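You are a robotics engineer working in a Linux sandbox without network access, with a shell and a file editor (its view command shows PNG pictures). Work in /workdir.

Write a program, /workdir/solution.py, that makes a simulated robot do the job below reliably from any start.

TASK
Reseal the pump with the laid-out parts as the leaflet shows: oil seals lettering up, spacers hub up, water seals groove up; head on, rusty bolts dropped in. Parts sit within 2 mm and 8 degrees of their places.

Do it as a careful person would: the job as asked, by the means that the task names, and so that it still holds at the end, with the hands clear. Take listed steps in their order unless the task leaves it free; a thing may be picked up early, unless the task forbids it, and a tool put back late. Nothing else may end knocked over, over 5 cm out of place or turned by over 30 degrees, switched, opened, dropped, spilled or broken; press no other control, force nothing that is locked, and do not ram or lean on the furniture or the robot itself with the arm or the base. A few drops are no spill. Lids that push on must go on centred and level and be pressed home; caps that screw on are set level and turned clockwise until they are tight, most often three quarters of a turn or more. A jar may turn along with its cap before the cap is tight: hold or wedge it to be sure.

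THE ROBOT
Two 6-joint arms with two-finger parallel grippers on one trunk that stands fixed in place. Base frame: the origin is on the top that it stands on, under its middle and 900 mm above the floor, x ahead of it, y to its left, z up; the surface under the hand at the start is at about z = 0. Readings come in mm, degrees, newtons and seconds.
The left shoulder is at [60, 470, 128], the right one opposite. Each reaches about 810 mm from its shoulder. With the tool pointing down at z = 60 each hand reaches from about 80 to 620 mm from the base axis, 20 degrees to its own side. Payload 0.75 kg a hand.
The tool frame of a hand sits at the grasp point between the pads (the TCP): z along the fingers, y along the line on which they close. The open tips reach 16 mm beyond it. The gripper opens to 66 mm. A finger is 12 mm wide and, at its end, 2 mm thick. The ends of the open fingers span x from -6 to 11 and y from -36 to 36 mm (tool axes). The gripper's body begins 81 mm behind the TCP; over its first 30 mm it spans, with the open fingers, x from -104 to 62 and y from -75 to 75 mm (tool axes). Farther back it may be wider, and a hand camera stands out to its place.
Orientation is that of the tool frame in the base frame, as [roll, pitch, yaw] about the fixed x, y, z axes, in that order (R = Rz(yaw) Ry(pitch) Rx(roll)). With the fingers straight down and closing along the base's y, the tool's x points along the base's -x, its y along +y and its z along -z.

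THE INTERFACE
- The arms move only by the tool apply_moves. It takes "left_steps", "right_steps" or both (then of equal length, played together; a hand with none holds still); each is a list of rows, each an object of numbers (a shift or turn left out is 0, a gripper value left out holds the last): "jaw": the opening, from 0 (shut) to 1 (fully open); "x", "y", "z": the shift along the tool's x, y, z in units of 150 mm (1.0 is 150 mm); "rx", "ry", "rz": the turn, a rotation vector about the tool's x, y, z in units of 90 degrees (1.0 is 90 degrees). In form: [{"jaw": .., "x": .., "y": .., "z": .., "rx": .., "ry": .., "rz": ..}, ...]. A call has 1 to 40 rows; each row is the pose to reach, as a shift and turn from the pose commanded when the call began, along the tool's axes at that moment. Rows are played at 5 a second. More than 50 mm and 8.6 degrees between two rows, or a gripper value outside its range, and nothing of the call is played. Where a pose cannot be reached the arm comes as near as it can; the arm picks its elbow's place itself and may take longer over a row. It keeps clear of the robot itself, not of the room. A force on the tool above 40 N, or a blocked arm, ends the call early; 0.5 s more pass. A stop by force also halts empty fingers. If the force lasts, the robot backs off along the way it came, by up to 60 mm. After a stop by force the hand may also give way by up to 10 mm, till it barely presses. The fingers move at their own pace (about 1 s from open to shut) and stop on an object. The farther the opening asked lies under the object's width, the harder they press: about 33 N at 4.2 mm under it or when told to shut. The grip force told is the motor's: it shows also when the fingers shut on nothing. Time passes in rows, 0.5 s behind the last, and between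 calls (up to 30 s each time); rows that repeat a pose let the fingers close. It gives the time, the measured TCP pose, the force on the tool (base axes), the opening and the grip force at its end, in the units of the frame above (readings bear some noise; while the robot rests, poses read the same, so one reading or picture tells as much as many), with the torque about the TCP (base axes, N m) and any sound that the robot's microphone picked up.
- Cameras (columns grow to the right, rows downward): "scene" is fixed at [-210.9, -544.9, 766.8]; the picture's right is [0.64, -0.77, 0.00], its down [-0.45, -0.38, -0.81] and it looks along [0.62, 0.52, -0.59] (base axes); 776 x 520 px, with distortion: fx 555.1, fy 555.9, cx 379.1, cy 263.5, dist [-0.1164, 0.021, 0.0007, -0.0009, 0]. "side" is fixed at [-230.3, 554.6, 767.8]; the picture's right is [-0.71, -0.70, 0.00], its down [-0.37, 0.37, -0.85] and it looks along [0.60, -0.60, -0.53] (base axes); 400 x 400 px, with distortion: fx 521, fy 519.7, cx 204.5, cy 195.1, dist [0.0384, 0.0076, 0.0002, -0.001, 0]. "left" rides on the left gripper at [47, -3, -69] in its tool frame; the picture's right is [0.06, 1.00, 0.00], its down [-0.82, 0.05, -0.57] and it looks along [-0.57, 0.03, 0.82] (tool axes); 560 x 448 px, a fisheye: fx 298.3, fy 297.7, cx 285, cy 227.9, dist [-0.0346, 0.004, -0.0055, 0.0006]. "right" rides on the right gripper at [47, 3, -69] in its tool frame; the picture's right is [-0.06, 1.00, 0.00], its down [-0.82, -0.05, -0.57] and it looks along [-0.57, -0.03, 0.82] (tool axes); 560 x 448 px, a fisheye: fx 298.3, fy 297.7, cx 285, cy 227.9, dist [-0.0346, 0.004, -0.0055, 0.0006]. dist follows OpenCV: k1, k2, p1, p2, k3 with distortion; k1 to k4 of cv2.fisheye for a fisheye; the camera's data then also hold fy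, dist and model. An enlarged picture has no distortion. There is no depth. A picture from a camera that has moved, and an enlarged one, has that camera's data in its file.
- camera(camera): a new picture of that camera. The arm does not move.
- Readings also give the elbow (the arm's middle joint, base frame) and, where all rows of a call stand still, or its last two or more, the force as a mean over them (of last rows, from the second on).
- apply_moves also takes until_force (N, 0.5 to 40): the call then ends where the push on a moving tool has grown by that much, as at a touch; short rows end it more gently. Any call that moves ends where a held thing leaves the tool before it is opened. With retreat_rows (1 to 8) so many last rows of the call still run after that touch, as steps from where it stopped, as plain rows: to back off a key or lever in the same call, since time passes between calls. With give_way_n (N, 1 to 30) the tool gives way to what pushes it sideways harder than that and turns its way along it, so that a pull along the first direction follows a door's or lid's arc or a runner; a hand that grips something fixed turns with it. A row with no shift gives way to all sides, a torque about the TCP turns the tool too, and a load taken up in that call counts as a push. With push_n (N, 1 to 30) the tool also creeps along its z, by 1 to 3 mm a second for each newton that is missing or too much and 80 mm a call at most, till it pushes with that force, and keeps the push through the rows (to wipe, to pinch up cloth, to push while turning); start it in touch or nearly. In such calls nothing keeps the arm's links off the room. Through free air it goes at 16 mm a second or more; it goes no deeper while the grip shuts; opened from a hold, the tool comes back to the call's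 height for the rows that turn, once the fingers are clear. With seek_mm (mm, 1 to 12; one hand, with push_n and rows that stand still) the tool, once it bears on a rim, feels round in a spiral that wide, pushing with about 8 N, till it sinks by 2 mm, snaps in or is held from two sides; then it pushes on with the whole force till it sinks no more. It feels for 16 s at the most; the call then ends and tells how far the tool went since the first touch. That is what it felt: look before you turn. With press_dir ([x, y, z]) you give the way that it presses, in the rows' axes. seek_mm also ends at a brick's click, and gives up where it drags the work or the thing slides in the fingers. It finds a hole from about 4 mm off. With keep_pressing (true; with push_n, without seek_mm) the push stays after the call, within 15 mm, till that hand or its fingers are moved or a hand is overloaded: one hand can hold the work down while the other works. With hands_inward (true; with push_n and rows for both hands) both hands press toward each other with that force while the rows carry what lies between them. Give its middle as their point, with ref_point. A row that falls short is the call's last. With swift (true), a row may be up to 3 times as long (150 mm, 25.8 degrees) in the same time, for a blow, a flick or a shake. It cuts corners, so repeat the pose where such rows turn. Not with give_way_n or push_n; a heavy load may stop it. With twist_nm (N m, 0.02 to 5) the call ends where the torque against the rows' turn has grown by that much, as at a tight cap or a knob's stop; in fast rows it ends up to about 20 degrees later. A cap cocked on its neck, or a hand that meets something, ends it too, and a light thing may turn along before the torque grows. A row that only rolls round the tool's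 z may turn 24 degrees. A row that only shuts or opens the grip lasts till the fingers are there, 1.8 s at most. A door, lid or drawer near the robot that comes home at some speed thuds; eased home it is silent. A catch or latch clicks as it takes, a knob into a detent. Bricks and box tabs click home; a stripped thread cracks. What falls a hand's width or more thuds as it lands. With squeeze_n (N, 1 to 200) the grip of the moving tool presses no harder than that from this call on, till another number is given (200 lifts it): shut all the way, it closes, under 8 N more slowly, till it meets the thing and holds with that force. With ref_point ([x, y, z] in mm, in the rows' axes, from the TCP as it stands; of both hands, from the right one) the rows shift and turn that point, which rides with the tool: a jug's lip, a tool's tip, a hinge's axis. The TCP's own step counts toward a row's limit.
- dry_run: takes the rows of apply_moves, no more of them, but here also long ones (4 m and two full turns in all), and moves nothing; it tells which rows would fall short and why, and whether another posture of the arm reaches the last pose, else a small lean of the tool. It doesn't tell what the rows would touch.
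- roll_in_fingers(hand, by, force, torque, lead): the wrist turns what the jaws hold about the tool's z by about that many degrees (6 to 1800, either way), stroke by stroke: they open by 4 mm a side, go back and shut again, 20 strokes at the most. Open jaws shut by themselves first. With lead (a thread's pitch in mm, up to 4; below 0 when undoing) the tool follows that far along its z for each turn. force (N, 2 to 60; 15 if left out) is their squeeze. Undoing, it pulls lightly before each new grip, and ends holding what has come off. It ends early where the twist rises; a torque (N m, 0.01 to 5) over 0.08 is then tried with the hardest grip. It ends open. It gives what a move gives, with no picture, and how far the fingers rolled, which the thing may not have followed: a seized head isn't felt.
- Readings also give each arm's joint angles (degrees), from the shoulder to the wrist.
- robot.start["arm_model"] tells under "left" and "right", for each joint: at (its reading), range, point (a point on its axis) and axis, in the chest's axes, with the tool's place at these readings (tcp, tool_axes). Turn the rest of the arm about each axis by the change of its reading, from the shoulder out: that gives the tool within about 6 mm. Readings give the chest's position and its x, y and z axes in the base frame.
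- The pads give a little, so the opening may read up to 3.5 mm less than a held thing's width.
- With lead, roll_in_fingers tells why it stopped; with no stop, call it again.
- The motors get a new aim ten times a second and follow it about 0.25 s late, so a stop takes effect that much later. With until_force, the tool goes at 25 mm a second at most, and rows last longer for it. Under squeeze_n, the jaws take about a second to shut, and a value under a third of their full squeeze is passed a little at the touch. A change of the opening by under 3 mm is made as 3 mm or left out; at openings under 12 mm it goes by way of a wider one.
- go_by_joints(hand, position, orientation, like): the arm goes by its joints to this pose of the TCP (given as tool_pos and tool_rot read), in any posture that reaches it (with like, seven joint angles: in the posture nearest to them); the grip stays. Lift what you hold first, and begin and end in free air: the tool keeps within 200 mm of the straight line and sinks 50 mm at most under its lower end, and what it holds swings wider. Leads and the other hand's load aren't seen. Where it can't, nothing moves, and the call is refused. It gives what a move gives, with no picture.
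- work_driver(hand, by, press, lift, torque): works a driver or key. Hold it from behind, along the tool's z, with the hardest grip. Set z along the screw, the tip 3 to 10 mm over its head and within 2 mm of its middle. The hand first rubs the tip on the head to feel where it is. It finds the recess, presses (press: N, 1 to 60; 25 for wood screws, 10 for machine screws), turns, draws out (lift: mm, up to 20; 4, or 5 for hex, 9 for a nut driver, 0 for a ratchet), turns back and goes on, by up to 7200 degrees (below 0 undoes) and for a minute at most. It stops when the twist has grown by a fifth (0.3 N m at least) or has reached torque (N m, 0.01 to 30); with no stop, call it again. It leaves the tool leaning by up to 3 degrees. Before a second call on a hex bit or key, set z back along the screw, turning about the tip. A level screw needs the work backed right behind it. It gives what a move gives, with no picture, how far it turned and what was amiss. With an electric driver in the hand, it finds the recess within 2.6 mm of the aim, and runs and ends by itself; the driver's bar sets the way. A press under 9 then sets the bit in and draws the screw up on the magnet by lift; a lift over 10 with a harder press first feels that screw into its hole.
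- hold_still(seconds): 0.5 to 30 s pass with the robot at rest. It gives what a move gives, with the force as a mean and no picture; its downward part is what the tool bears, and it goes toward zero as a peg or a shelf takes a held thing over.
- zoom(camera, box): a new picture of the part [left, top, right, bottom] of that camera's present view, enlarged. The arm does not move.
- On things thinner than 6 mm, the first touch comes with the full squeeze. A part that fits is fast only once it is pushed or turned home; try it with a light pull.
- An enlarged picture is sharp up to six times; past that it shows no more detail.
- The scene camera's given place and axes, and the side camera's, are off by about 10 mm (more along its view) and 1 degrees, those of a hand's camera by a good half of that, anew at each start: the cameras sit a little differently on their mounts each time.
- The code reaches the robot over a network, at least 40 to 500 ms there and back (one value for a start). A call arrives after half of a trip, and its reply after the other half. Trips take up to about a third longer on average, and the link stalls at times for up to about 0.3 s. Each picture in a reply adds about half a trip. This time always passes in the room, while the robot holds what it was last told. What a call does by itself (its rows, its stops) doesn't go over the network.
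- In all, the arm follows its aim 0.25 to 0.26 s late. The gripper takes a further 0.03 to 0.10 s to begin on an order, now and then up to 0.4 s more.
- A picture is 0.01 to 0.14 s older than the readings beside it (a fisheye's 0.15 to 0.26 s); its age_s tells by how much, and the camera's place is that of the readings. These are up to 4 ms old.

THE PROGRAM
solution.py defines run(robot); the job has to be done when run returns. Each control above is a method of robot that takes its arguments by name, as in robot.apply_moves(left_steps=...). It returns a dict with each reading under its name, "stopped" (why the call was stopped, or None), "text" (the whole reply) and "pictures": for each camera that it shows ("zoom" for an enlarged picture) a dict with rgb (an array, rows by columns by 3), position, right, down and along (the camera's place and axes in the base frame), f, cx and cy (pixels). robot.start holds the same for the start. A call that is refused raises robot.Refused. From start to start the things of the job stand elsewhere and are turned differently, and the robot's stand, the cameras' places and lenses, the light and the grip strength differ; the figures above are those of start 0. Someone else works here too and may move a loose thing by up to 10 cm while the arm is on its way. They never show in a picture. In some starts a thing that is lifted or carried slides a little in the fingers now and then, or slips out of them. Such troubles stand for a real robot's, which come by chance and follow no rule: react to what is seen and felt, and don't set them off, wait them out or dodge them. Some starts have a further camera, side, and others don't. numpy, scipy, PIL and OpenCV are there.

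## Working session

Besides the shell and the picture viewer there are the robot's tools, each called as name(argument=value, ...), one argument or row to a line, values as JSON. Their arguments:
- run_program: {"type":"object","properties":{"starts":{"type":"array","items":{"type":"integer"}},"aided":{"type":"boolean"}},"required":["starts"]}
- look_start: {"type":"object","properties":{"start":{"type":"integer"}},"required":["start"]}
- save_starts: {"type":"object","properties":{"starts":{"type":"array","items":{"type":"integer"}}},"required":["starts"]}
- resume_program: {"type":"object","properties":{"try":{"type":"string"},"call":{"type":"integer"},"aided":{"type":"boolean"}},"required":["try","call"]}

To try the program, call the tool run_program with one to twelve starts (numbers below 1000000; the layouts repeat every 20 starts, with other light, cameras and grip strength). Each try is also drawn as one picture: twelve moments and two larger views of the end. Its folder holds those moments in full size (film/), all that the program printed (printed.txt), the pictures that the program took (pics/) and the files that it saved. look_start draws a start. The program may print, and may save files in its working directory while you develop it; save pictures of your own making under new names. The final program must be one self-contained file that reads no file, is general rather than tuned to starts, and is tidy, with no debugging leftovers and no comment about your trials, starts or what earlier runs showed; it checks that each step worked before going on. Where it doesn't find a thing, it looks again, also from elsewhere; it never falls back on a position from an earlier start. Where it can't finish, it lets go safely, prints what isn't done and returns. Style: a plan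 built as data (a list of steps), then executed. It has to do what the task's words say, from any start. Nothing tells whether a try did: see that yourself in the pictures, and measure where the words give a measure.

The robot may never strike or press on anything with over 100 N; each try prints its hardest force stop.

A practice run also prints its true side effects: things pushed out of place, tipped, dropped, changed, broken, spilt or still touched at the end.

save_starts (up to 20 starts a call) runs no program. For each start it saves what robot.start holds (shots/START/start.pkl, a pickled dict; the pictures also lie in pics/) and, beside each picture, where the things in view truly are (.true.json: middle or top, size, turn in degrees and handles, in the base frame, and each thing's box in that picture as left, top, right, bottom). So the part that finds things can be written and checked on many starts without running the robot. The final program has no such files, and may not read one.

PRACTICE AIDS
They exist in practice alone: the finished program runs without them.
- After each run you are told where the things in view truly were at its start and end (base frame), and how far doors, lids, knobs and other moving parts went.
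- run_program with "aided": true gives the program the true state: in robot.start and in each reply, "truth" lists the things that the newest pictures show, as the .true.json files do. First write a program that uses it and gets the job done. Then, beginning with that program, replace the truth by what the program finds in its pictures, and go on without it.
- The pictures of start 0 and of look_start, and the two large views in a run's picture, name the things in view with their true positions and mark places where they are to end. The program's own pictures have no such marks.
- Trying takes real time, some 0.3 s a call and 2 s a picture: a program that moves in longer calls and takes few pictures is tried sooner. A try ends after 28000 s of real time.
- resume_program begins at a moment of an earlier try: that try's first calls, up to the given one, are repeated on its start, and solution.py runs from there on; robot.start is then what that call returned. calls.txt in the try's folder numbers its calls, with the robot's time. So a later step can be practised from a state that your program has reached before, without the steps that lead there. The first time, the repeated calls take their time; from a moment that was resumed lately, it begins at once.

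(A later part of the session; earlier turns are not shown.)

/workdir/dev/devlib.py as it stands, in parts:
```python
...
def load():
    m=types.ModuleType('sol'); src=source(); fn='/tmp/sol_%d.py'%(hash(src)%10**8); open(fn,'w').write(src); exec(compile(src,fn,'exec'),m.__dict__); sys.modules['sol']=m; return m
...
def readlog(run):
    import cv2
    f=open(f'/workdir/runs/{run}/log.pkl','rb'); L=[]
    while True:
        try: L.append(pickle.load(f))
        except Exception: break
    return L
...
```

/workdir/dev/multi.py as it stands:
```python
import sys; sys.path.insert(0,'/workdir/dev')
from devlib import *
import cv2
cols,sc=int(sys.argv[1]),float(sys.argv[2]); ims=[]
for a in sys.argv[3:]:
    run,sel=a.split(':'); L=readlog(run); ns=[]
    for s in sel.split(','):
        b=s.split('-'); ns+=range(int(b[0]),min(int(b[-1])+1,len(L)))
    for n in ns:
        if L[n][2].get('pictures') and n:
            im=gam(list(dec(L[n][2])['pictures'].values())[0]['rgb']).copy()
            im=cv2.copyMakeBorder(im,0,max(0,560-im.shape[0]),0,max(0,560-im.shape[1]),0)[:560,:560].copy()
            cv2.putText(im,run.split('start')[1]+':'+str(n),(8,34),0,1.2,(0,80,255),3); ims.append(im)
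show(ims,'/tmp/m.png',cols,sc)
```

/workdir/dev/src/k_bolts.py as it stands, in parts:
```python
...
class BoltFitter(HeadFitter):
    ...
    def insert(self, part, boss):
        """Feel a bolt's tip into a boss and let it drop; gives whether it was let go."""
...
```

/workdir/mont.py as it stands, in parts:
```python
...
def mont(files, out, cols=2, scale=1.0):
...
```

View /tmp/m.png

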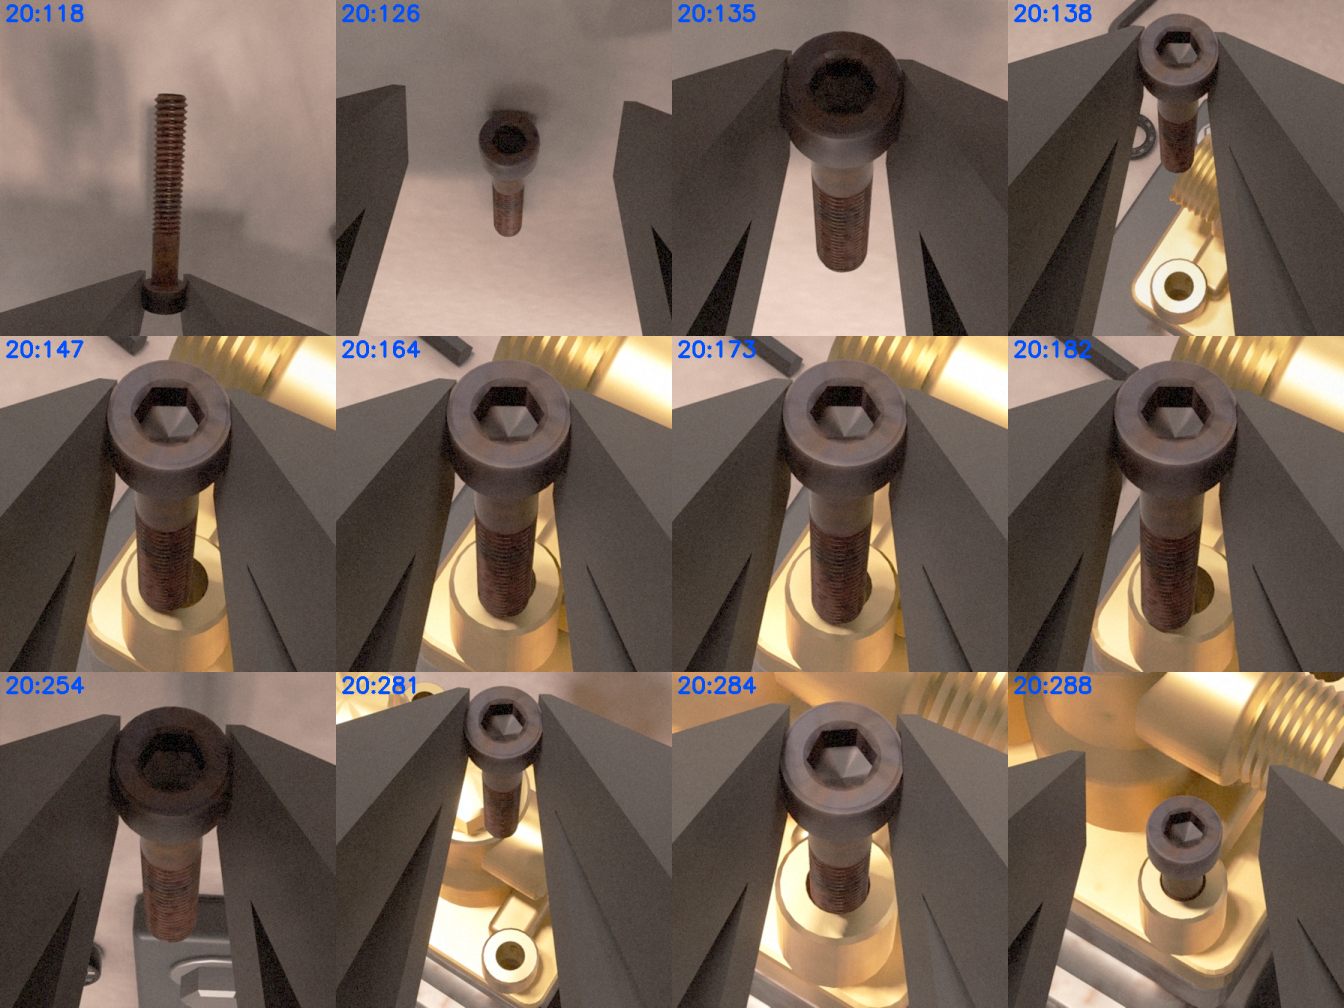

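View /workdir/runs/027_start20/film.png

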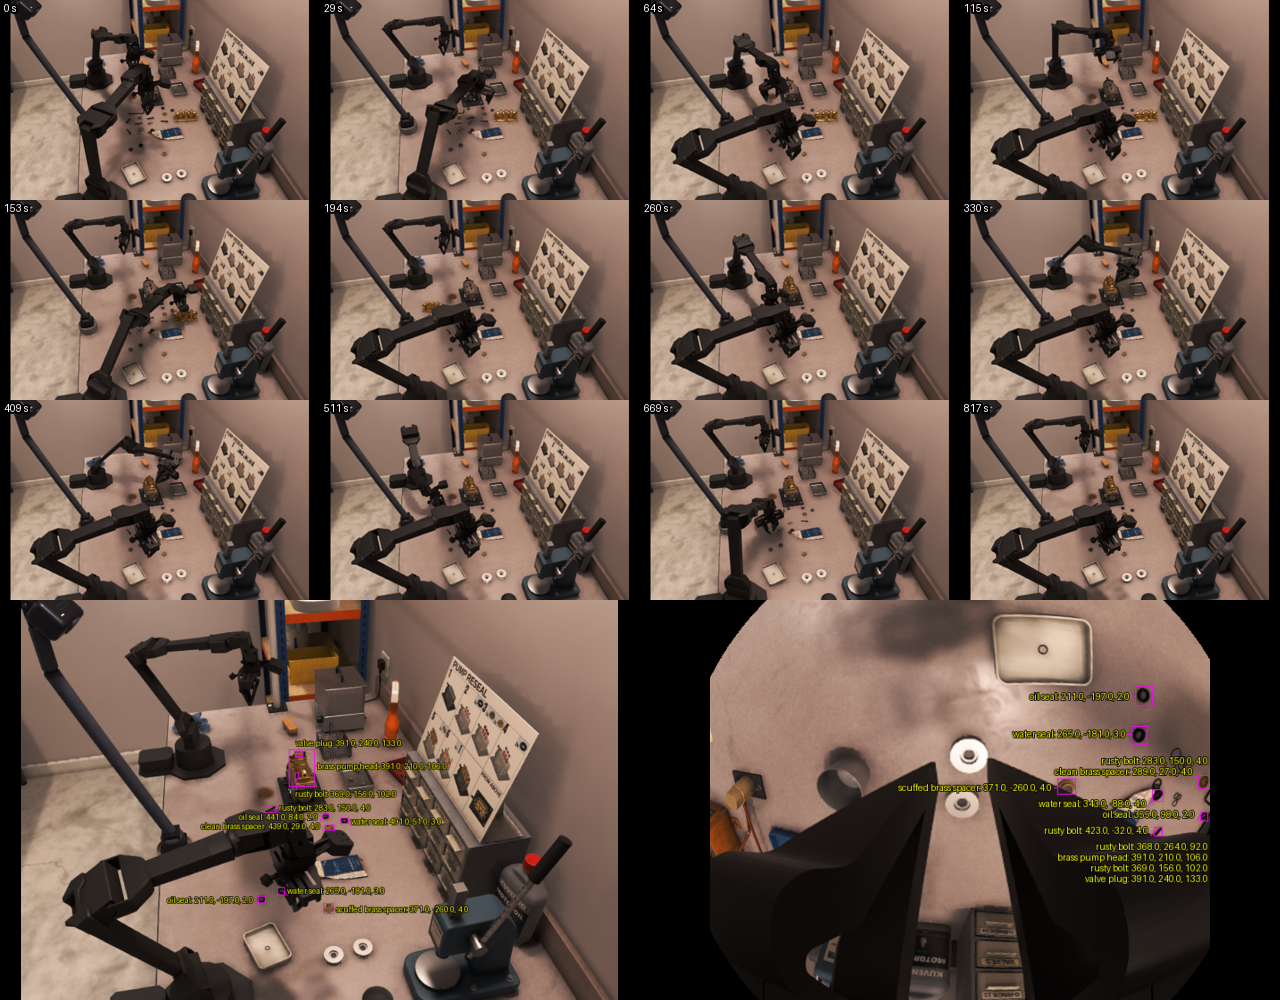

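```bash
cd /workdir; ls runs/027_start20 runs/027_start20/film start0 start0/pics shots/0 shots/0/pics; python - <<'E'
import json
d=json.load(open('/workdir/shots/0/pics/000_scene.true.json')); print([k for k in d]); 
for k in d:
    if k!='things': print(k,d[k])
print(sorted(set(t['name'] for t in d['things'])))
for t in d['things']:
    if 'head' in t['name'] or 'pump' in t['name']: print(t)
E
```

```text
runs/027_start20:
cal.pkl
calls.txt
ck_h.pkl
film
film.png
log.pkl
out.txt
pics
printed.txt
solution.py
src.py

runs/027_start20/film:
00_0s.png
01_29s.png
02_64s.png
03_115s.png
04_153s.png
05_194s.png
06_260s.png
07_330s.png
08_409s.png
09_511s.png
10_669s.png
11_817s.png

shots/0:
pics
start.pkl

shots/0/pics:
000_left.json
000_left.png
000_left.true.json
000_right.json
000_right.png
000_right.true.json
000_scene.json
000_scene.png
000_scene.true.json
000_side.json
000_side.png
000_side.true.json

start0:
pics

start0/pics:
000_left.json
000_left.png
000_right.json
000_right.png
000_scene.json
000_scene.png
000_side.json
000_side.png
['time_s', 'things']
time_s 0.0
['brass pump head', 'clean brass spacer', 'oil seal', 'right pump plunger', 'rusty bolt', 'scuffed brass spacer', 'water seal']
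{'name': 'brass pump head', 'centre': [550.0, -29.0, 24.0], 'size': [132.0, 58.0, 48.0], 'yaw': -9.0, 'tilt': 0, 'foot_top_z': [0.0, 48.0], 'box': [384, 280, 422, 318]}
{'name': 'right pump plunger', 'centre': [390.0, 180.0, 84.0], 'moves': 'slides', 'axis': [0.0, 0.0, 1.0], 'now': -3.5, 'shut_open': [-4.0, 4.0], 'box': [286, 255, 292, 264]}
```

```bash
cd /workdir; ls runs | tr '\n' ' '; ls runs/002*/ runs/002*/pics | head -40; ls pics
```

```text
002_start0 003_start0 004_start0 004_start1 005_start0 006_start0 006_start1 006_start14 006_start8 007_start0 008_start0 009_start0 009_start1 010_start0 010_start1 010_start8 011_start0 012_start0 013_start0 013_start1 013_start14 013_start8 014_start0 014_start1 014_start8 015_start8 016_start8 017_start8 018_start0 018_start8 019_start8 020_start10 020_start2 020_start3 020_start4 020_start5 020_start6 020_start7 020_start9 021_start11 021_start12 021_start13 021_start15 021_start16 021_start17 021_start18 021_start19 022_start0 022_start12 023_start12 023_start16 023_start17 024_start12 024_start16 024_start17 025_start0 025_start1 025_start10 025_start11 025_start14 025_start4 025_start8 026_start1 026_start16 026_start17 026_start3 026_start4 026_start6 027_start20 027_start21 027_start22 027_start23 027_start24 027_start25 027_start26 027_start27 027_start33 027_start36 runs/002_start0/:
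calls.txt
film
film.png
pics
printed.txt
solution.py

runs/002_start0/pics:
000_left.json
000_left.png
000_right.json
000_right.png
000_scene.json
000_scene.png
000_side.json
000_side.png
001_zoom.json
001_zoom.png
002_zoom.json
002_zoom.png
003_zoom.json
003_zoom.png
004_zoom.json
004_zoom.png
005_zoom.json
005_zoom.png
006_zoom.json
006_zoom.png
007_zoom.json
007_zoom.png
008_zoom.json
008_zoom.png
009_zoom.json
009_zoom.png
010_zoom.json
010_zoom.png
```

```bash
cd /workdir; python - <<'E'
import cv2,glob,sys
sys.path.insert(0,'.'); from mont import mont
fs=sorted(glob.glob('runs/002_start0/pics/0*_zoom.png'))+sorted(glob.glob('runs/003_start0/pics/0*_zoom.png'))
ims=[]
for i,f in enumerate(fs[:24]):
    im=cv2.resize(cv2.imread(f),(300,240)); cv2.putText(im,f[5:8]+f[-13:-9],(4,20),0,0.6,(0,255,0),2); ims.append(im)
mont(ims,'/tmp/m.png',6,0.8); print(len(fs))
E
```

```text
13
```

View /tmp/m.png

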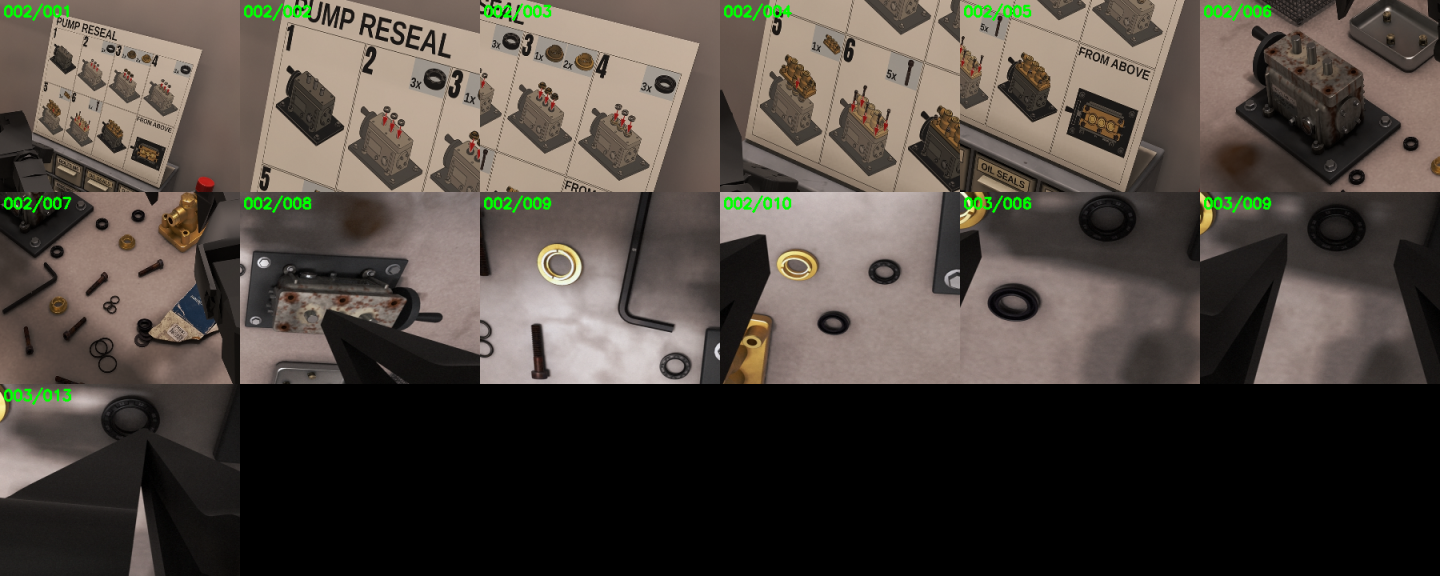

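```bash
cd /workdir; python - <<'E'
import cv2,numpy as np
im=cv2.imread('runs/002_start0/pics/005_zoom.png'); print(im.shape); h,w=im.shape[:2]
c=im[int(.18*h):int(.72*h),int(.1*w):int(.5*w)]
c=(255*(c/255.)**0.7).astype(np.uint8)
cv2.imwrite('/tmp/m.png',cv2.resize(c,None,fx=3,fy=3,interpolation=cv2.INTER_CUBIC))
E
for s in 21 22 23 24 25 26 27 20 33 36; do echo "#### $s"; sed -n '/STEP head/,/STEP bolt 0/p' runs/027_start$s/out.txt | grep "RESULT head\|over pump\|beside\|in hand" | cut -c1-130 | tail -8; done
```

```text
(519, 776, 3)
#### 21
#### 22
[499] pump beside head [-0.51  0.28 -0.02] [ 0.   -0.    0.02] 0.80 [1.00 1.00 1.00 0.00 1.00]
[507] over pump [ 0.6  -0.51 27.13] [-2.17 -2.39  0.38] [8.40 -8.40 -11.70]
[509] over pump [ 0.48  0.12 14.06] [-0.91 -1.06  0.21] [-4.00 2.40 -3.40]
[510] over pump [ 1.25 -0.39 10.85] [-0.23 -0.45  0.05] [-11.40 9.10 14.50]
[512] over pump [ 0.67 -1.55  3.48] [-0.51 -0.65  0.2 ] [0.90 -2.10 14.90]
[514] over pump [ 1.56 -2.5   3.38] [-0.72 -0.98 -0.51] [1.40 -2.90 14.20]
[516] over pump [ 1.38 -2.7   3.5 ] [-0.82 -0.88 -0.3 ] [1.40 -4.10 15.00]
[523] RESULT head [-0.08  0.04 -0.13] [-0.1   0.01 -0.25]
#### 23
[415] pump beside head [-0.76  0.61 -1.04] [-0.    0.01  0.02] 1.00 [1.00 1.00 1.00 1.00 1.00]
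[419] over pump [ 0.23 -0.41 24.52] [-1.85 -2.11  0.13] [6.10 -5.90 -14.70]
[422] over pump [ 0.38 -0.11 10.66] [-0.77 -0.89 -0.  ] [-3.70 3.30 -6.10]
[423] over pump [ 0.76 -1.    2.6 ] [-0.28 -0.28 -0.16] [-7.90 5.50 9.10]
[425] over pump [ 1.31 -1.77  3.07] [-0.88 -0.88 -0.51] [1.00 -0.70 16.10]
[427] over pump [ 1.53 -2.18  3.68] [-0.78 -0.68 -0.49] [-0.60 -0.70 15.90]
[429] over pump [ 1.72 -2.67  4.07] [-0.98 -0.88 -0.51] [1.20 -2.30 16.10]
[436] RESULT head [ 0.47 -0.6  -1.02] [-0.02 -0.1   0.11]
#### 24
[411] head in hand [-0.18  0.7  -0.01] [ 0.11 -0.42 -0.12] 0.77 [1.00 0.67 0.96 1.00 0.79 0.72 0.65]
[411] pump beside head [-0.91 -0.53 -0.12] [ 0.   -0.    0.02] 0.93 [1.00 1.00 0.92 0.75 1.00]
[419] over pump [ 1.12  0.14 26.09] [-1.71 -2.59  0.06] [11.40 -7.20 -12.10]
[421] over pump [ 0.32 -0.5  10.91] [-0.78 -0.85  0.13] [-5.00 2.40 -8.10]
[422] over pump [ 2.14 -0.58  6.83] [-0.3  -0.34  0.16] [-7.70 5.30 11.90]
[424] over pump [2.66 1.68 4.72] [-0.58 -0.84  0.32] [0.10 1.60 18.40]
[426] over pump [ 1.47 -1.33  0.03] [-0.39 -0.64  0.22] [2.00 -2.70 12.10]
[432] RESULT head [-0.04 -0.76 -0.69] [-0.07 -0.01 -0.06]
#### 25
[431] RESULT head [-234.97  -84.61  -85.11] [   0.08   -0.09 -105.61]
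[443] head in hand [-0.12 -0.95  1.44] [ 0.23 -0.1  -0.09] 0.76 [1.00 1.00 0.81 0.94 0.58 0.71 0.64]
[443] pump beside head [-0.28 -0.39 -0.17] [-0.    0.    0.02] 0.45 [0.00 1.00 0.27 0.00 1.00]
[447] over pump [ 0.62 -0.19 24.1 ] [-1.62 -2.67 -0.12] [8.70 -5.70 -13.50]
[449] over pump [ 0.45 -0.   11.11] [-0.55 -1.44 -0.3 ] [-4.00 3.30 -6.90]
[450] over pump [ 1.31 -1.51  7.05] [-0.47 -0.74 -0.18] [-11.60 9.00 11.00]
[452] over pump [ 1.54 -0.38 -0.68] [-0.59 -0.64  0.03] [-1.60 1.80 7.40]
[458] RESULT head [ 0.64 -0.64 -1.03] [ 0.03 -0.04 -0.07]
#### 26
[403] RESULT head [ 158.38 -195.88  -81.92] [-0.03 -0.03  9.6 ]
[419] RESULT head [-230.03 -158.12  -82.8 ] [  -0.01   -0.15 -119.93]
[427] head in hand [-0.85 -0.59 -0.01] [ 0.12 -0.19 -0.09] 0.80 [1.00 0.67 1.00 1.00 0.83 0.80 0.65]
[427] pump beside head [-0.89 -0.34 -0.98] [-0.    0.    0.06] 0.97 [1.00 1.00 1.00 0.83 1.00]
[432] over pump [ 0.81 -0.49 25.24] [-2.03 -2.41  0.22] [10.20 -9.00 -12.70]
[433] over pump [ 0.2   0.16 11.29] [-0.87 -0.95  0.26] [-6.10 6.30 -10.40]
[434] over pump [-0.59  0.44  0.42] [0.07 0.11 0.19] [-10.30 7.20 0.40]
[440] RESULT head [-1.22 -0.17 -0.98] [-0.02 -0.03  0.29]
#### 27
[777] pump beside head [-0.08 -0.11 -0.1 ] [-0.    0.   -0.01] 0.68 [0.87 1.00 0.06 0.56 0.92]
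[785] over pump [-0.83 -0.36 25.14] [-1.64 -2.3  -0.49] [3.50 -2.80 -15.20]
[792] over pump [ 0.42 -1.62 17.29] [ 0.3  -2.84 -1.99] [2.20 -3.00 -2.90]
[793] over pump [ 1.26 -3.3  14.91] [ 0.92 -2.29 -2.48] [-8.70 4.80 17.80]
[795] over pump [ 1.66 -7.43 11.75] [-1.72 -1.89 -0.9 ] [-4.50 2.00 20.30]
[797] over pump [ 0.97 -8.14 11.66] [-1.84 -1.77 -1.21] [-6.50 3.70 19.60]
[800] over pump [ 0.67 -8.05 11.48] [-1.83 -1.67 -1.23] [-1.70 -0.50 20.90]
[810] RESULT head [-3.86 -4.27 12.68] [-0.02 -0.06 -2.78]
#### 20
[63] RESULT head [ 158.57 -238.79  -81.81] [-0.09 -0.07 81.07]
[84] RESULT head [-241.12  -73.11  -80.74] [ 0.01 -0.13 73.77]
[93] head in hand [-0.73  0.52  0.17] [ 0.6   0.13 -0.03] 0.76 [1.00 1.00 1.00 0.96 0.85 0.73 0.48]
[93] pump beside head [-0.23  0.32 -0.25] [-0.01  0.    0.11] 0.92 [0.92 1.00 0.91 0.79 1.00]
[96] over pump [ 0.94 -0.12 23.22] [-1.49 -1.79  0.11] [10.50 -8.00 -14.00]
[103] over pump [-0.75  0.12  5.55] [-0.36  0.06 -0.15] [-0.20 -0.70 -7.20]
[104] over pump [ 0.28  0.43 -0.25] [0.16 0.46 0.05] [-10.50 9.00 5.30]
[110] RESULT head [ 0.75  0.32 -1.11] [-0.   -0.06  0.18]
#### 33
[85] RESULT head [-241.19 -271.55  -82.34] [-0.01 -0.15 17.53]
[100] RESULT head [-227.78 -158.39  -82.49] [ -0.15  -0.02 157.42]
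[110] head in hand [-0.72  1.34  0.21] [ 0.1  -0.19  0.  ] 0.74 [1.00 0.70 1.00 1.00 0.71 0.60 0.73]
[110] pump beside head [-1.58 -0.02 -0.82] [ 0.    0.   -0.03] 0.84 [1.00 1.00 0.96 0.24 1.00]
[114] over pump [ 1.24 -0.66 25.29] [-1.5  -2.7   0.04] [10.10 -6.30 -10.70]
[115] over pump [0.45 0.11 9.35] [-0.2  -1.02 -0.02] [-5.40 3.40 -8.80]
[116] over pump [-0.36  0.36 -0.08] [0.63 0.22 0.11] [-9.50 6.10 3.20]
[122] RESULT head [-1.81  0.79 -1.53] [ 0.   -0.1   0.23]
#### 36
[317] head in hand [-0.28 -0.09 -0.36] [ 0.54  0.46 -0.47] 0.46 [0.19 0.52 0.18 0.24 0.66 0.48 0.61]
[317] pump beside head [-0.18 -0.27  0.23] [-0.   -0.    0.06] 0.80 [1.00 1.00 0.01 1.00 1.00]
[324] over pump [ 0.65 -0.13 23.25] [-1.76 -1.97 -1.51] [9.70 -8.70 -13.40]
[326] over pump [0.21 0.1  8.52] [-0.74 -0.49 -1.93] [-2.10 1.90 -8.00]
[327] over pump [ 1.05 -1.06  6.27] [-0.44 -0.08 -2.58] [-10.40 9.00 10.50]
[329] over pump [ 3.44 -3.29  6.32] [-1.21 -1.13 -0.75] [-0.30 0.80 17.90]
[331] over pump [ 3.41 -3.29  6.6 ] [-1.42 -1.11 -0.85] [-0.40 1.20 18.10]
[333] over pump [ 3.34 -3.49  6.82] [-1.21 -1.12 -0.85] [-0.80 0.60 18.00]
```

View /tmp/m.png

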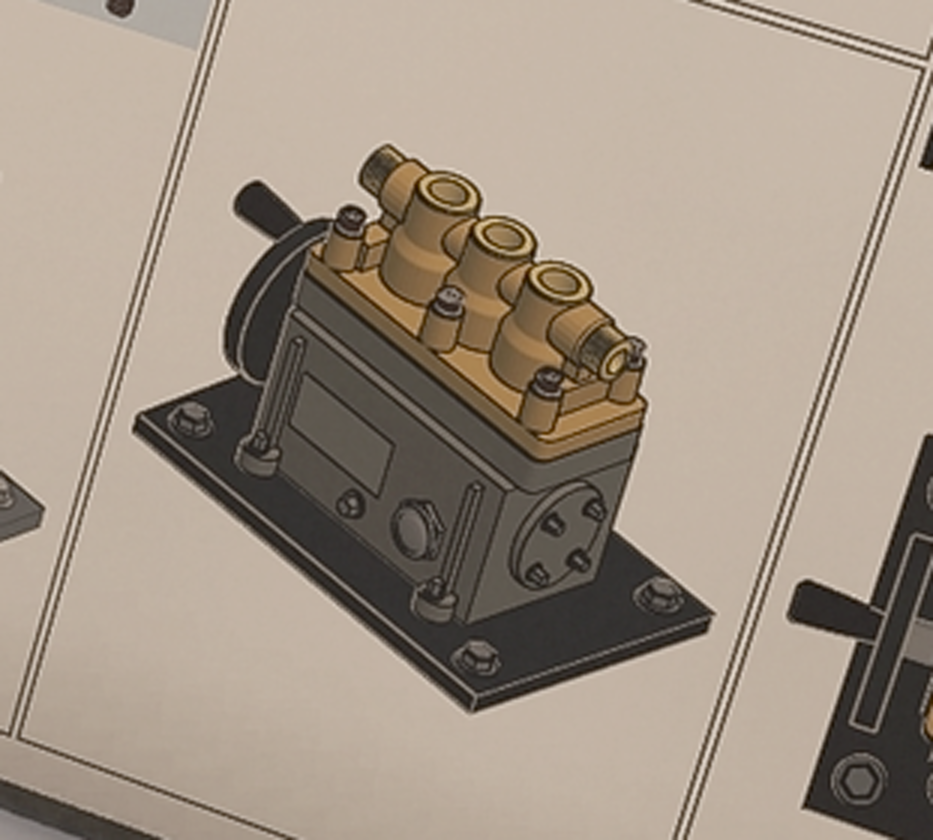

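```bash
cd /workdir/runs; for s in 22 23 24 26 33; do echo "#### $s"; sed -n '/STEP bolt 0/,$p' 027_start$s/out.txt | grep -v "relocate\|put down\|deep" | awk '/ tip /{t=t" "$NF; next} {if(t)print "   tips:"t; t=""; print}' | sed 's/hold bolt/H/; s/  */ /g' | cut -c1-110; done
```

```text
#### 22
[523] === STEP bolt 0 t 1055 real 2002 cpu 58
[529] down [ 0.47 -2.02 0.21] left 263.90 0 0
[532] H [ 4.89 0.27 10.45] [-0.06 -0.23 -0.36] 5.73 0.93 jaw 8.70
[541] down [ 0.37 -0.38 0.19] left -147.55 -35 0
[544] H [ 5.02 0.36 12.55] [ 0.45 -0.14 -0.2 ] 0.72 0.45 jaw 8.90
[553] down [ 0.5 -0.73 -0.04] left -118.61 -35 0
[556] H [ 4.99 0.47 12.43] [-0.32 -0.03 0.35] 0.27 0.50 jaw 8.90
[565] down [ 0.11 -1.41 -0.15] left -119.68 -35 0
[568] H [ 6.36 0.19 11. ] [ 0.38 -0.31 -0.33] 1.03 0.59 jaw 8.90
[568] FAILED Failed('the hand cannot hold a bolt over its hole')
[570] === STEP bolt 1 t 1139 real 2108 cpu 60
[574] down [ 0.9 -1.08 0.12] left -121.19 -35 0
[577] H [ 4.04 -0.05 13.15] [-1.05 -0.55 1.4 ] 1.11 0.34 jaw 8.90
[585] down [ 0.84 -1.65 0.33] left -120.52 -35 0
[588] H [ 5.08 0.65 11.97] [-0.56 0.15 0.09] 10.90 0.57 jaw 8.70
[591] H [ 5.47 0.25 12.21] [ 0.39 -0.4 0.24] 9.66 0.48 jaw 8.70
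[591] FAILED Failed('there is no free spot for the bolt')
[593] === STEP bolt 2 t 1178 real 2163 cpu 62
[596] LOST the bolt is not where it lay
[638] spacers []
[638] stock [[oil seal [390.85 179.03 87.34]] [head [390.95 208.83 108.61]] [water seal [391.2 178.63 99.85]] 
[644] down [-0.34 -1.15 0.93] left -21.46 -35 0
[647] H [ 5.49 0.17 12.67] [-0.39 -0.33 -0.01] 0.65 0.53 jaw 8.70
[649] H [ 5.47 0.29 12.78] [-0.02 0.11 0.12] 0.31 0.65 jaw 8.70
[649] boss [ 0.03 -1.15 0.01] 0.68 aside -150.80 [ 67.29 16.88 90.15 -55.35 84.64 -70.21]
 tips: -2.23] -2.29] -2.09] -2.31] -2.41] -2.45] -2.37]
[708] H [ 5.54 0.36 12.89] [0.07 0.07 0.1 ] 9.24 0.60 jaw 8.90
[708] boss [-0.27 -0.91 0.03] 1.00 aside -150.90 [ 67.19 16.82 91.3 -56.05 83.85 -69.27]
 tips: ] -2.73] -2.51] -2.17] -2.39] ] -2.49]
[752] H [ 5.67 0.36 12.73] [ 0.13 -0. -0.15] 4.12 0.66 jaw 8.90
[762] down [ 1.47 -1.58 2.16] left -0.19 -35 0
[765] H [ 7.55 0.77 12.53] [-0.39 0.27 0.08] 0.81 0.48 jaw 8.90
[774] down [ 0.67 -2.41 2.11] left 0.53 -35 0
[777] H [ 6. 1. 13.91] [-1.13 0.5 0.93] 0.97 0.44 jaw 8.90
[788] down [ 0.45 -0.49 1.96] left 0.80 -35 0
[791] H [ 6.11 0.19 13.9 ] [-0.27 -0.31 0.34] 0.79 0.48 jaw 8.70
[800] down [ 1.94 -1.14 2.08] left 0.26 -35 0
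[803] H [ 5.84 -0.25 13.61] [-1.98 -0.75 1.18] 1.35 0.38 jaw 8.70
[812] down [ 1.41 -1.42 2.26] left -2.05 -35 0
[815] H [ 7.68 0.08 12.57] [ 0.15 -0.42 -0.52] 0.67 0.58 jaw 8.90
[818] H [ 7.84 0.62 12.38] [ 0.16 0.54 -0.19] 0.07 0.58 jaw 8.90
[818] boss [ 0.22 -1.09 0.02] 0.69 aside -149.62 [ 67.3 17.19 90.44 -55.44 85.04 -70.9 ]
 tips: -3.44]
[831] RESULT bolt [-0.52 0.44 2.12] 0.47
[831] TIME CAP
#### 23
[436] === STEP bolt 0 t 880 real 1750 cpu 51
[442] down [ 0.29 -2.51 1.06] left 270.12 0 0
[445] H [ 5.47 0.44 11.47] [-0.36 -0.06 0.02] 9.33 0.75 jaw 9.00
[455] down [0.28 0.12 1.33] left -149.44 -35 0
[458] H [ 3.88 0.55 14.19] [-1.36 0.05 0.71] 0.17 0.64 jaw 9.00
[461] H [ 4. 0.51 14.06] [ 0.11 -0.04 -0.12] 0.15 0.74 jaw 9.00
[461] boss [0.93 0.13 0.01] 0.68 aside 39.97 [ 24.29 33.86 61.98 48.18 105.28 70.62]
 tips: -3.11] -3.09] -3.22] -2.94] -2.85] -2.91] -3.05]
[511] H [ 3.99 0.48 14.09] [-0.01 -0.04 0.03] 1.24 0.74 jaw 9.00
[511] boss [ 0.78 -0.02 0.01] 0.68 aside 40.04 [ 24.58 33.57 62.21 48.19 105.17 70.61]
 tips: -2.85] -3.14] -3.21] -2.99] -3.06] ] -2.84]
[565] H [ 4.05 0.41 13.95] [ 0.06 -0.07 -0.14] 1.08 0.70 jaw 9.00
[565] boss [ 0.76 -0.12 0.01] 0.69 aside 40.33 [ 24.14 33.93 62.31 49.46 105.31 70.36]
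 tips: -5.71]
[573] RESULT bolt [-0.31 0.35 11.16] 0.55
[573] === STEP bolt 1 t 1096 real 2113 cpu 54
[580] down [-0.5 -1.67 0.5 ] left -15.16 -35 0
[583] H [ 4.14 0.52 12.52] [-0.28 0.02 -0.16] 0.80 0.68 jaw 8.70
[585] H [ 4.13 0.49 12.58] [-0.01 -0.04 0.06] 0.05 0.69 jaw 8.70
[585] boss [ 0.69 -0.18 0.01] 0.71 aside 21.01 [ 16.67 34.05 61.65 36.09 123. 47.37]
 tips: -3.54]
[592] RESULT bolt [0.04 0.81 8.42] 0.23
[592] === STEP bolt 2 t 1132 real 2172 cpu 55
[598] down [0.78 1.99 1.28] right 87.33 -5 0
[601] H [ 4.7 0.03 11.02] [-0.66 -0.47 -0.14] 0.81 0.72 jaw 9.00
[613] down [ 0.22 -1.42 0.62] left 0.88 -35 0
[616] H [ 4.79 0.55 13.21] [-0.34 0.05 0.4 ] 0.87 0.70 jaw 9.00
[619] H [ 4.79 0.47 13.19] [-0. -0.08 -0.03] 0.17 0.63 jaw 9.00
[619] boss [ 0.11 -0.7 0.01] 0.68 aside -149.62 [ 66.35 16.28 90.48 -51.6 84.47 -70.77]
 tips: -1.72] -1.66] -1.56] -1.65] -1.82] -1.64] ]
[670] H [ 4.83 0.48 13.15] [ 0.04 0.01 -0.04] 4.17 0.60 jaw 9.00
[670] boss [ 0.09 -0.68 0.01] 0.69 aside -149.55 [ 66.21 16.25 90.64 -51.89 84.43 -70.91]
 tips: -1.41] -1.68] ] -1.67] -1.94] -1.84] ]
[737] H [ 4.98 0.46 12.98] [ 0.15 -0.02 -0.17] 6.71 0.65 jaw 9.00
[737] boss [ 0.16 -0.97 0.01] 0.75 aside -140.17 [ 66.86 22.1 84.16 -52.94 93.8 -64.47]
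 tips: -1.59] -1.45] -1.29] -1.75] -1.48] -1.68] -1.63]
[784] H [ 5.21 0.4 12.65] [ 0.23 -0.05 -0.33] 4.54 0.70 jaw 9.00
[793] down [-0.03 -2.43 0.56] left -0.15 -35 0
[796] H [ 4.57 0.46 12.16] [-0.55 -0.04 0.08] 0.47 0.75 jaw 9.00
[799] H [ 4.51 0.34 12.25] [-0.06 -0.12 0.09] 0.50 0.69 jaw 9.00
[799] boss [ 0.08 -0.71 0.01] 0.72 aside -159.58 [ 66.15 11.39 97.5 -53.83 75.43 -74.75]
 tips: -5.92]
[808] RESULT bolt [-0.47 -1.22 14.6 ] 0.87
[808] TIME CAP
#### 24
[432] === STEP bolt 0 t 866 real 1633 cpu 49
[436] down [-0.63 -0.61 -0.23] left 80.20 -35 0
[439] H [ 1.37 0.67 14.06] [-2.53 0.17 1.37] 12.08 0.50 jaw 8.80
[441] H [ 1.45 0.36 14.58] [ 0.08 -0.31 0.52] 5.04 0.59 jaw 8.80
[441] boss [0.77 0.3 0.01] 0.50 aside 11.39 [ 26.88 36.28 50.62 28.73 121.65 47.38]
 tips: -5.07]
[453] RESULT bolt [ 1.04 -0.96 13.96] 0.30
[453] === STEP bolt 1 t 902 real 1697 cpu 50
[459] down [-0.6 -0.53 -0.26] left 4.77 -35 0
[462] H [ 1.83 0.96 14.51] [-1.86 0.46 1.68] 1.42 0.47 jaw 8.80
[471] down [ 1.62 -2.5 1.02] left -118.36 -35 0
[474] H [ 5.59 0.58 12.67] [-0.79 0.08 0.74] 11.56 0.53 jaw 8.80
[477] H [ 6.05 0.77 13.24] [0.46 0.19 0.57] 11.77 0.54 jaw 8.80
[477] FAILED Failed('there is no free spot for the bolt')
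[479] === STEP bolt 2 t 955 real 1770 cpu 52
[482] LOST the bolt is not where it lay
[524] spacers []
[524] stock [[oil seal [387.32 260.58 82.37]] [oil seal [387.45 230.21 82.18]] [head [387.42 260.01 103.47]] [
[531] down [ 0.93 -0.39 0.76] left 32.07 10 0
[534] H [ 3.09 0.6 10.62] [ 0.58 0.1 -0.18] 3.81 0.71 jaw 8.80
[545] down [0.5 0.64 0.63] left 29.58 -35 0
[548] H [ 3.36 0.51 13. ] [-1.3 0.01 1.06] 5.39 0.55 jaw 8.80
[551] H [ 3.47 0.34 13.32] [ 0.1 -0.17 0.32] 4.12 0.47 jaw 8.80
[551] boss [-0.06 -2.31 0.01] 0.50 aside -170.12 [ 59.69 -2.14 111.18 -49.13 61.59 -87.49]
 tips: 3.11] 2.97] 1.88] 1.47] -4.78]
[593] RESULT bolt [-0.66 -0.4 1.3 ] 0.63
[593] === STEP bolt 3 t 1177 real 2128 cpu 60
[602] down [ 1.09 -0.18 0.5 ] left 12.46 15 0
[605] H [ 3.25 0.66 11.32] [ 0.22 0.16 -0.31] 2.69 0.79 jaw 8.80
[615] down [-0.29 0.14 0.33] left 28.88 -35 0
[618] H [ 3.48 0.73 13.86] [-1.02 0.23 0.93] 0.64 0.63 jaw 8.80
[621] H [ 3.67 0.58 14.08] [ 0.19 -0.15 0.22] 3.57 0.75 jaw 8.80
[621] boss [-0.16 -1.89 0.02] 0.50 aside -159.81 [ 52.24 -13.66 126.75 -56.62 61.81 -79.31]
 tips: -4.88]
[634] RESULT bolt [-0.33 -0.99 7.15] 0.40
[634] === STEP bolt 4 t 1262 real 2243 cpu 62
[641] down [ 0.17 1.35 -0.57] right 90.41 0 0
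[644] H [ 4.01 0.45 10.17] [-0.22 -0.05 0.25] 0.79 0.67 jaw 8.80
[655] down [ 0.48 -2.17 1.54] left -30.27 -35 0
[658] H [ 5.77 0.54 13.04] [-0.26 0.04 0.09] 11.69 0.70 jaw 8.80
[661] H [ 5.98 0.37 13.37] [ 0.21 -0.17 0.33] 7.12 0.84 jaw 8.80
[661] boss [-0.33 -1.7 0.01] 0.54 aside -168.96 [ 51.71 -9.79 116.58 -40.36 59.25 -99.35]
 tips: -5.65]
[674] RESULT bolt [ 0.18 -0.38 2.36] 0.58
#### 26
[440] === STEP bolt 0 t 912 real 1621 cpu 52
[447] down [ 1.72 -1.35 1.42] left 269.32 0 0
[450] H [ 4.92 0.3 12.42] [-0.3 -0.2 0.31] 9.44 0.75 jaw 8.60
[461] down [-0.68 0.3 1.1 ] left 29.34 -35 0
[464] H [ 3.17 0.38 15.26] [-1.4 -0.12 1.44] 1.07 0.56 jaw 8.60
[466] H [ 3.27 0.42 15.07] [ 0.1 0.04 -0.19] 0.04 0.62 jaw 8.60
[466] boss [-0.2 0.05 0.01] 0.76 aside 29.20 [ 25.9 42.47 46.88 46.51 118.6 67.18]
 tips: -4.24]
[474] RESULT bolt [-0. 1.07 13.7 ] 0.73
[474] === STEP bolt 1 t 981 real 1737 cpu 53
[480] down [ 0.17 1.99 -0.02] right 357.08 -30 0
[483] H [ 4.47 0.31 12.14] [-0.35 -0.19 0.18] 0.78 0.73 jaw 8.60
[492] down [ 0.63 -1.25 0.44] left -149.87 -35 0
[495] H [ 4.7 0.15 13.19] [-0.14 -0.35 0.39] 1.65 0.61 jaw 9.00
[498] H [ 4.81 0.31 12.9 ] [ 0.1 0.16 -0.29] 1.70 0.70 jaw 9.00
[498] boss [-0.05 0.42 0.01] 0.75 aside 39.28 [ 13.38 26.83 73.29 39.6 111.39 55.42]
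 tips: -0.64] -0.48] ] -0.77] -0.76] -1.33] ]
[554] H [ 4.23 1.36 12.41] [-0.58 1.05 -0.49] 11.88 0.43 jaw 9.00
[566] down [-0.38 -1.82 1.24] left 2.28 -35 0
[569] H [ 4.99 0.33 13.54] [-0.51 -0.17 0.45] 0.60 0.64 jaw 8.60
[571] H [ 5.12 0.27 13.6 ] [ 0.14 -0.06 0.07] 3.85 0.76 jaw 9.00
[571] boss [-0.1 0.13 0.01] 0.71 aside 40.71 [ 12.65 27.35 73.41 41.61 111.67 55.26]
 tips: -0.99] -1.22] -1.55] -1.95] -6.47]
[615] RESULT bolt [-0.2 0.27 1.83] 0.24
[615] === STEP bolt 2 t 1236 real 2119 cpu 57
[622] down [-0.49 -1.44 0.86] left -13.75 -45 0
[625] H [ 6.55 0.18 12.41] [ 0.93 -0.32 -0.64] 11.11 0.71 jaw 9.00
[625] FAILED Failed('there is no free spot for the bolt')
[627] === STEP bolt 3 t 1262 real 2148 cpu 59
[636] down [-0.29 -2.79 1.21] left -14.03 -45 0
[639] H [ 8.59 0.33 10.37] [ 2.31 -0.17 -2.75] 14.77 0.86 jaw 9.00
[639] FAILED Failed('there is no free spot for the bolt')
[641] === STEP bolt 4 t 1283 real 2176 cpu 60
[652] down [-0. -1.36 1.08] left -14.36 -45 0
[655] H [ 7.97 0.44 11.17] [ 1.87 -0.06 -1.98] 15.57 0.80 jaw 9.00
[655] FAILED Failed('there is no free spot for the bolt')
[655] Traceback (most recent call last):
 File "solution.py", line 27, in run
 w.stand_clear()
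 ~~~~~~~~~~~~~^^
 File "/tmp/sol_93011478.py", line 2263, in stand_clear
 self.empty_hands()
 ~~~~~~~~~~~~~~~~^^
 File "/tmp/sol_93011478.py", line 2237, in empty_hands
 self.put_down(part, self.active)
 ~~~~~~~~~~~~~^^^^^^^^^^^^^^^^^^^
 File "/tmp/sol_93011478.py", line 1730, in put_down
 laid = self.free_spot(part, arm)
 File "/tmp/sol_93011478.py", line 1726, in free_spot
 raise Failed("there is no free spot for the %s" % part.kind)
sol.Failed: there is no free spot for the bolt

#### 33
[122] === STEP bolt 0 t 286 real 544 cpu 26
[131] down [-0.6 -0.05 0.01] left 81.64 -35 0
[134] H [ 3.75 0.88 13.06] [-0.94 0.38 0.67] 0.46 0.62 jaw 8.80
[134] FAILED Failed('the hand cannot hold a bolt over its hole')
[136] === STEP bolt 1 t 308 real 577 cpu 26
[140] down [ 1.12 -1.21 0.22] left 81.65 -35 0
[143] H [ 2.12 0.56 14.59] [-1.79 0.06 1.26] 0.96 0.51 jaw 9.00
[145] H [ 2.11 0.94 14.69] [-0.01 0.39 0.1 ] 1.05 0.61 jaw 9.00
[145] boss [-0.01 0.73 0.02] 0.51 aside 49.66 [ 5.33 21.03 82.09 41. 108.32 60.8 ]
 tips: -0.99] -1.17] -0.99] -1.24] -1.26] ] -1.38]
[195] H [ 2.67 1.24 15.64] [0.56 0.3 0.94] 11.66 0.52 jaw 9.00
[195] boss [0.16 1.05 0.03] 0.51 aside 49.71 [ 5.55 20.91 82.37 40.13 107.72 60.28]
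 tips: -1.47] -1.56] -1.61] ] -1.68] -1.68] -1.79]
[244] FAILED Failed('the hand cannot hold a bolt over its hole')
[246] === STEP bolt 2 t 468 real 914 cpu 28
[248] LOST the bolt is not where it lay
[290] spacers []
[290] stock [[head [393.51 258.89 104.62]] [water seal [ 380.95 -245.13 0.88]] [water seal [383.08 119.6 1.32]
[294] down [ 0.39 -2.25 0.03] left -5.36 -35 0
[297] H [ 3.72 0.8 12.98] [-1.42 0.3 0.9 ] 0.51 0.68 jaw 9.00
[300] H [ 3.66 0.72 13.11] [-0.06 -0.08 0.13] 0.13 0.65 jaw 9.00
[300] boss [ 0.19 -3. 0.03] 0.56 aside -149.78 [ 62.46 8.51 101.11 -53.36 81.26 -68.92]
 tips: 0.08] 0.14] -0.28] -0.36] -0.97] -6.57]
[346] RESULT bolt [-0.32 -1.15 2.11] 0.33
[346] === STEP bolt 3 t 652 real 1242 cpu 38
[354] down [ 0.62 -0.97 0.76] left 255.49 0 0
[357] H [ 5.28 1.08 10.64] [ 0.2 0.58 -0.6 ] 8.99 0.62 jaw 8.80
[367] down [-0.42 -0.62 1.71] left -148.68 -35 0
[370] H [ 5.23 0.69 14.06] [-0.68 0.19 0.35] 0.26 0.56 jaw 9.00
[372] H [ 5.42 0.92 14.05] [ 0.2 0.23 -0.02] 3.63 0.73 jaw 9.00
[372] boss [ 0.23 -3.39 0.03] 0.60 aside -150.20 [ 53.17 -7.8 121.96 -57.04 71.46 -70.16]
 tips: -2.71] -2.76] -2.62] -2.98] -7.16]
[411] RESULT bolt [-0.32 -1.24 2. ] 0.31
[411] === STEP bolt 4 t 758 real 1422 cpu 40
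[417] down [ 1.32 -1.41 0.71] left -0.85 0 0
[420] H [ 3.69 0.72 11.09] [-0.58 0.22 -0.12] 7.13 0.96 jaw 8.80
[433] down [ 0.25 -2.27 1.27] left -0.19 -35 0
[436] H [ 4.28 0.74 14.19] [-1.14 0.24 0.77] 1.28 0.63 jaw 8.90
[439] H [ 4.33 0.78 14. ] [ 0.05 0.03 -0.19] 0.65 0.68 jaw 8.90
[439] boss [-0.13 -2.85 0.03] 0.54 aside -159.15 [ 58.29 -4.49 118.01 -58.03 68.73 -74.11]
 tips: ] -1.42] -1.34] -1.78] -2.14] ]
[489] RESULT bolt [-0.46 -1.08 2.29] 0.26
```

```bash
cd /workdir; python dev/multi.py 6 0.42 027_start24:433-441,467-477 027_start26:616-625 027_start22:581-591 027_start25:684-698 027_start20:247-254 027_start24:650-661; python - <<'E'
import sys; sys.path.insert(0,'/workdir/dev')
from devlib import *
for run,a,b in (('027_start24',435,440),('027_start24',470,475),('027_start26',621,626),('027_start22',584,589),('027_start22',540,545)):
    L=readlog(run)
    for n in range(a,b):
        r=L[n][2]
        if 'left_tool_pos' in r: print(run,n,L[n][0],r['left_tool_pos'],r['left_tool_rot'],r['left_ft_force'],r['left_gripper_width'],r['left_gripper_force'])
E
```

```text
027_start24 435 apply_moves [210.4, 28.7, 31.3] [-178.5, 32.5, -97.5] [5.9, -27.8, -3.0] 19.2 0.1
027_start24 436 apply_moves [209.5, 31.2, 19.4] [-178.9, 33.5, -97.6] [-2.2, 6.8, 4.9] 18.8 0.1
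027_start24 437 apply_moves [208.0, 31.5, 19.4] [-179.2, 33.7, -97.7] [1.9, -11.7, 9.1] 8.8 23.3
027_start24 438 apply_moves [210.2, 31.6, 39.4] [-179.0, 33.4, -97.2] [0.2, 0.2, -7.4] 8.8 22.7
027_start24 470 apply_moves [261.6, 62.4, 21.8] [179.8, 35.7, 64.0] [-1.8, 3.6, 4.6] 18.8 0.0
027_start24 471 apply_moves [261.6, 62.3, 21.8] [179.8, 35.7, 64.0] [-0.8, 3.1, 3.5] 18.8 0.1
027_start24 472 apply_moves [260.8, 62.3, 21.4] [180.0, 35.8, 64.1] [-5.5, 6.9, 5.3] 8.8 22.9
027_start24 473 apply_moves [261.6, 62.4, 42.3] [180.0, 35.5, 64.2] [0.4, -0.9, -8.1] 8.8 22.9
027_start26 621 apply_moves [369.2, -67.5, 20.1] [176.8, 45.2, 163.5] [-5.1, 14.8, 5.1] 19.1 0.1
027_start26 622 apply_moves [369.2, -67.7, 20.1] [176.8, 45.2, 163.5] [-5.2, 14.1, 4.6] 19.1 0.7
027_start26 623 apply_moves [369.5, -68.7, 19.8] [176.7, 45.3, 163.2] [-3.9, 15.8, 4.1] 9.0 22.5
027_start26 624 apply_moves [369.1, -68.7, 38.6] [176.6, 45.2, 163.1] [1.5, -4.0, -8.1] 9.0 23.4
027_start22 584 apply_moves [218.9, 32.2, 23.4] [179.5, 33.5, 57.8] [-4.3, 9.4, 3.0] 19.0 0.1
027_start22 585 apply_moves [218.6, 32.9, 12.8] [-179.5, 33.1, 58.4] [-4.7, 6.9, 3.3] 19.0 0.0
027_start22 586 apply_moves [218.6, 32.6, 12.6] [-179.4, 33.2, 58.5] [-2.9, 3.3, 2.6] 8.7 23.0
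027_start22 587 apply_moves [219.2, 31.7, 34.2] [-179.9, 33.2, 58.1] [0.4, -0.6, -8.6] 8.7 22.8
027_start22 540 apply_moves [215.1, 14.4, 23.4] [-179.8, 32.7, 31.4] [9.0, -13.0, -4.9] 18.8 0.1
027_start22 541 apply_moves [213.1, 16.9, 11.7] [-178.2, 32.8, 32.7] [-2.9, 6.3, 7.1] 18.8 0.1
027_start22 542 apply_moves [213.4, 16.5, 11.7] [-178.1, 33.1, 32.9] [1.0, 0.5, 6.8] 8.9 22.5
027_start22 543 apply_moves [213.9, 15.2, 31.3] [-178.4, 33.0, 32.4] [-0.4, -0.5, -7.5] 8.9 23.2
```

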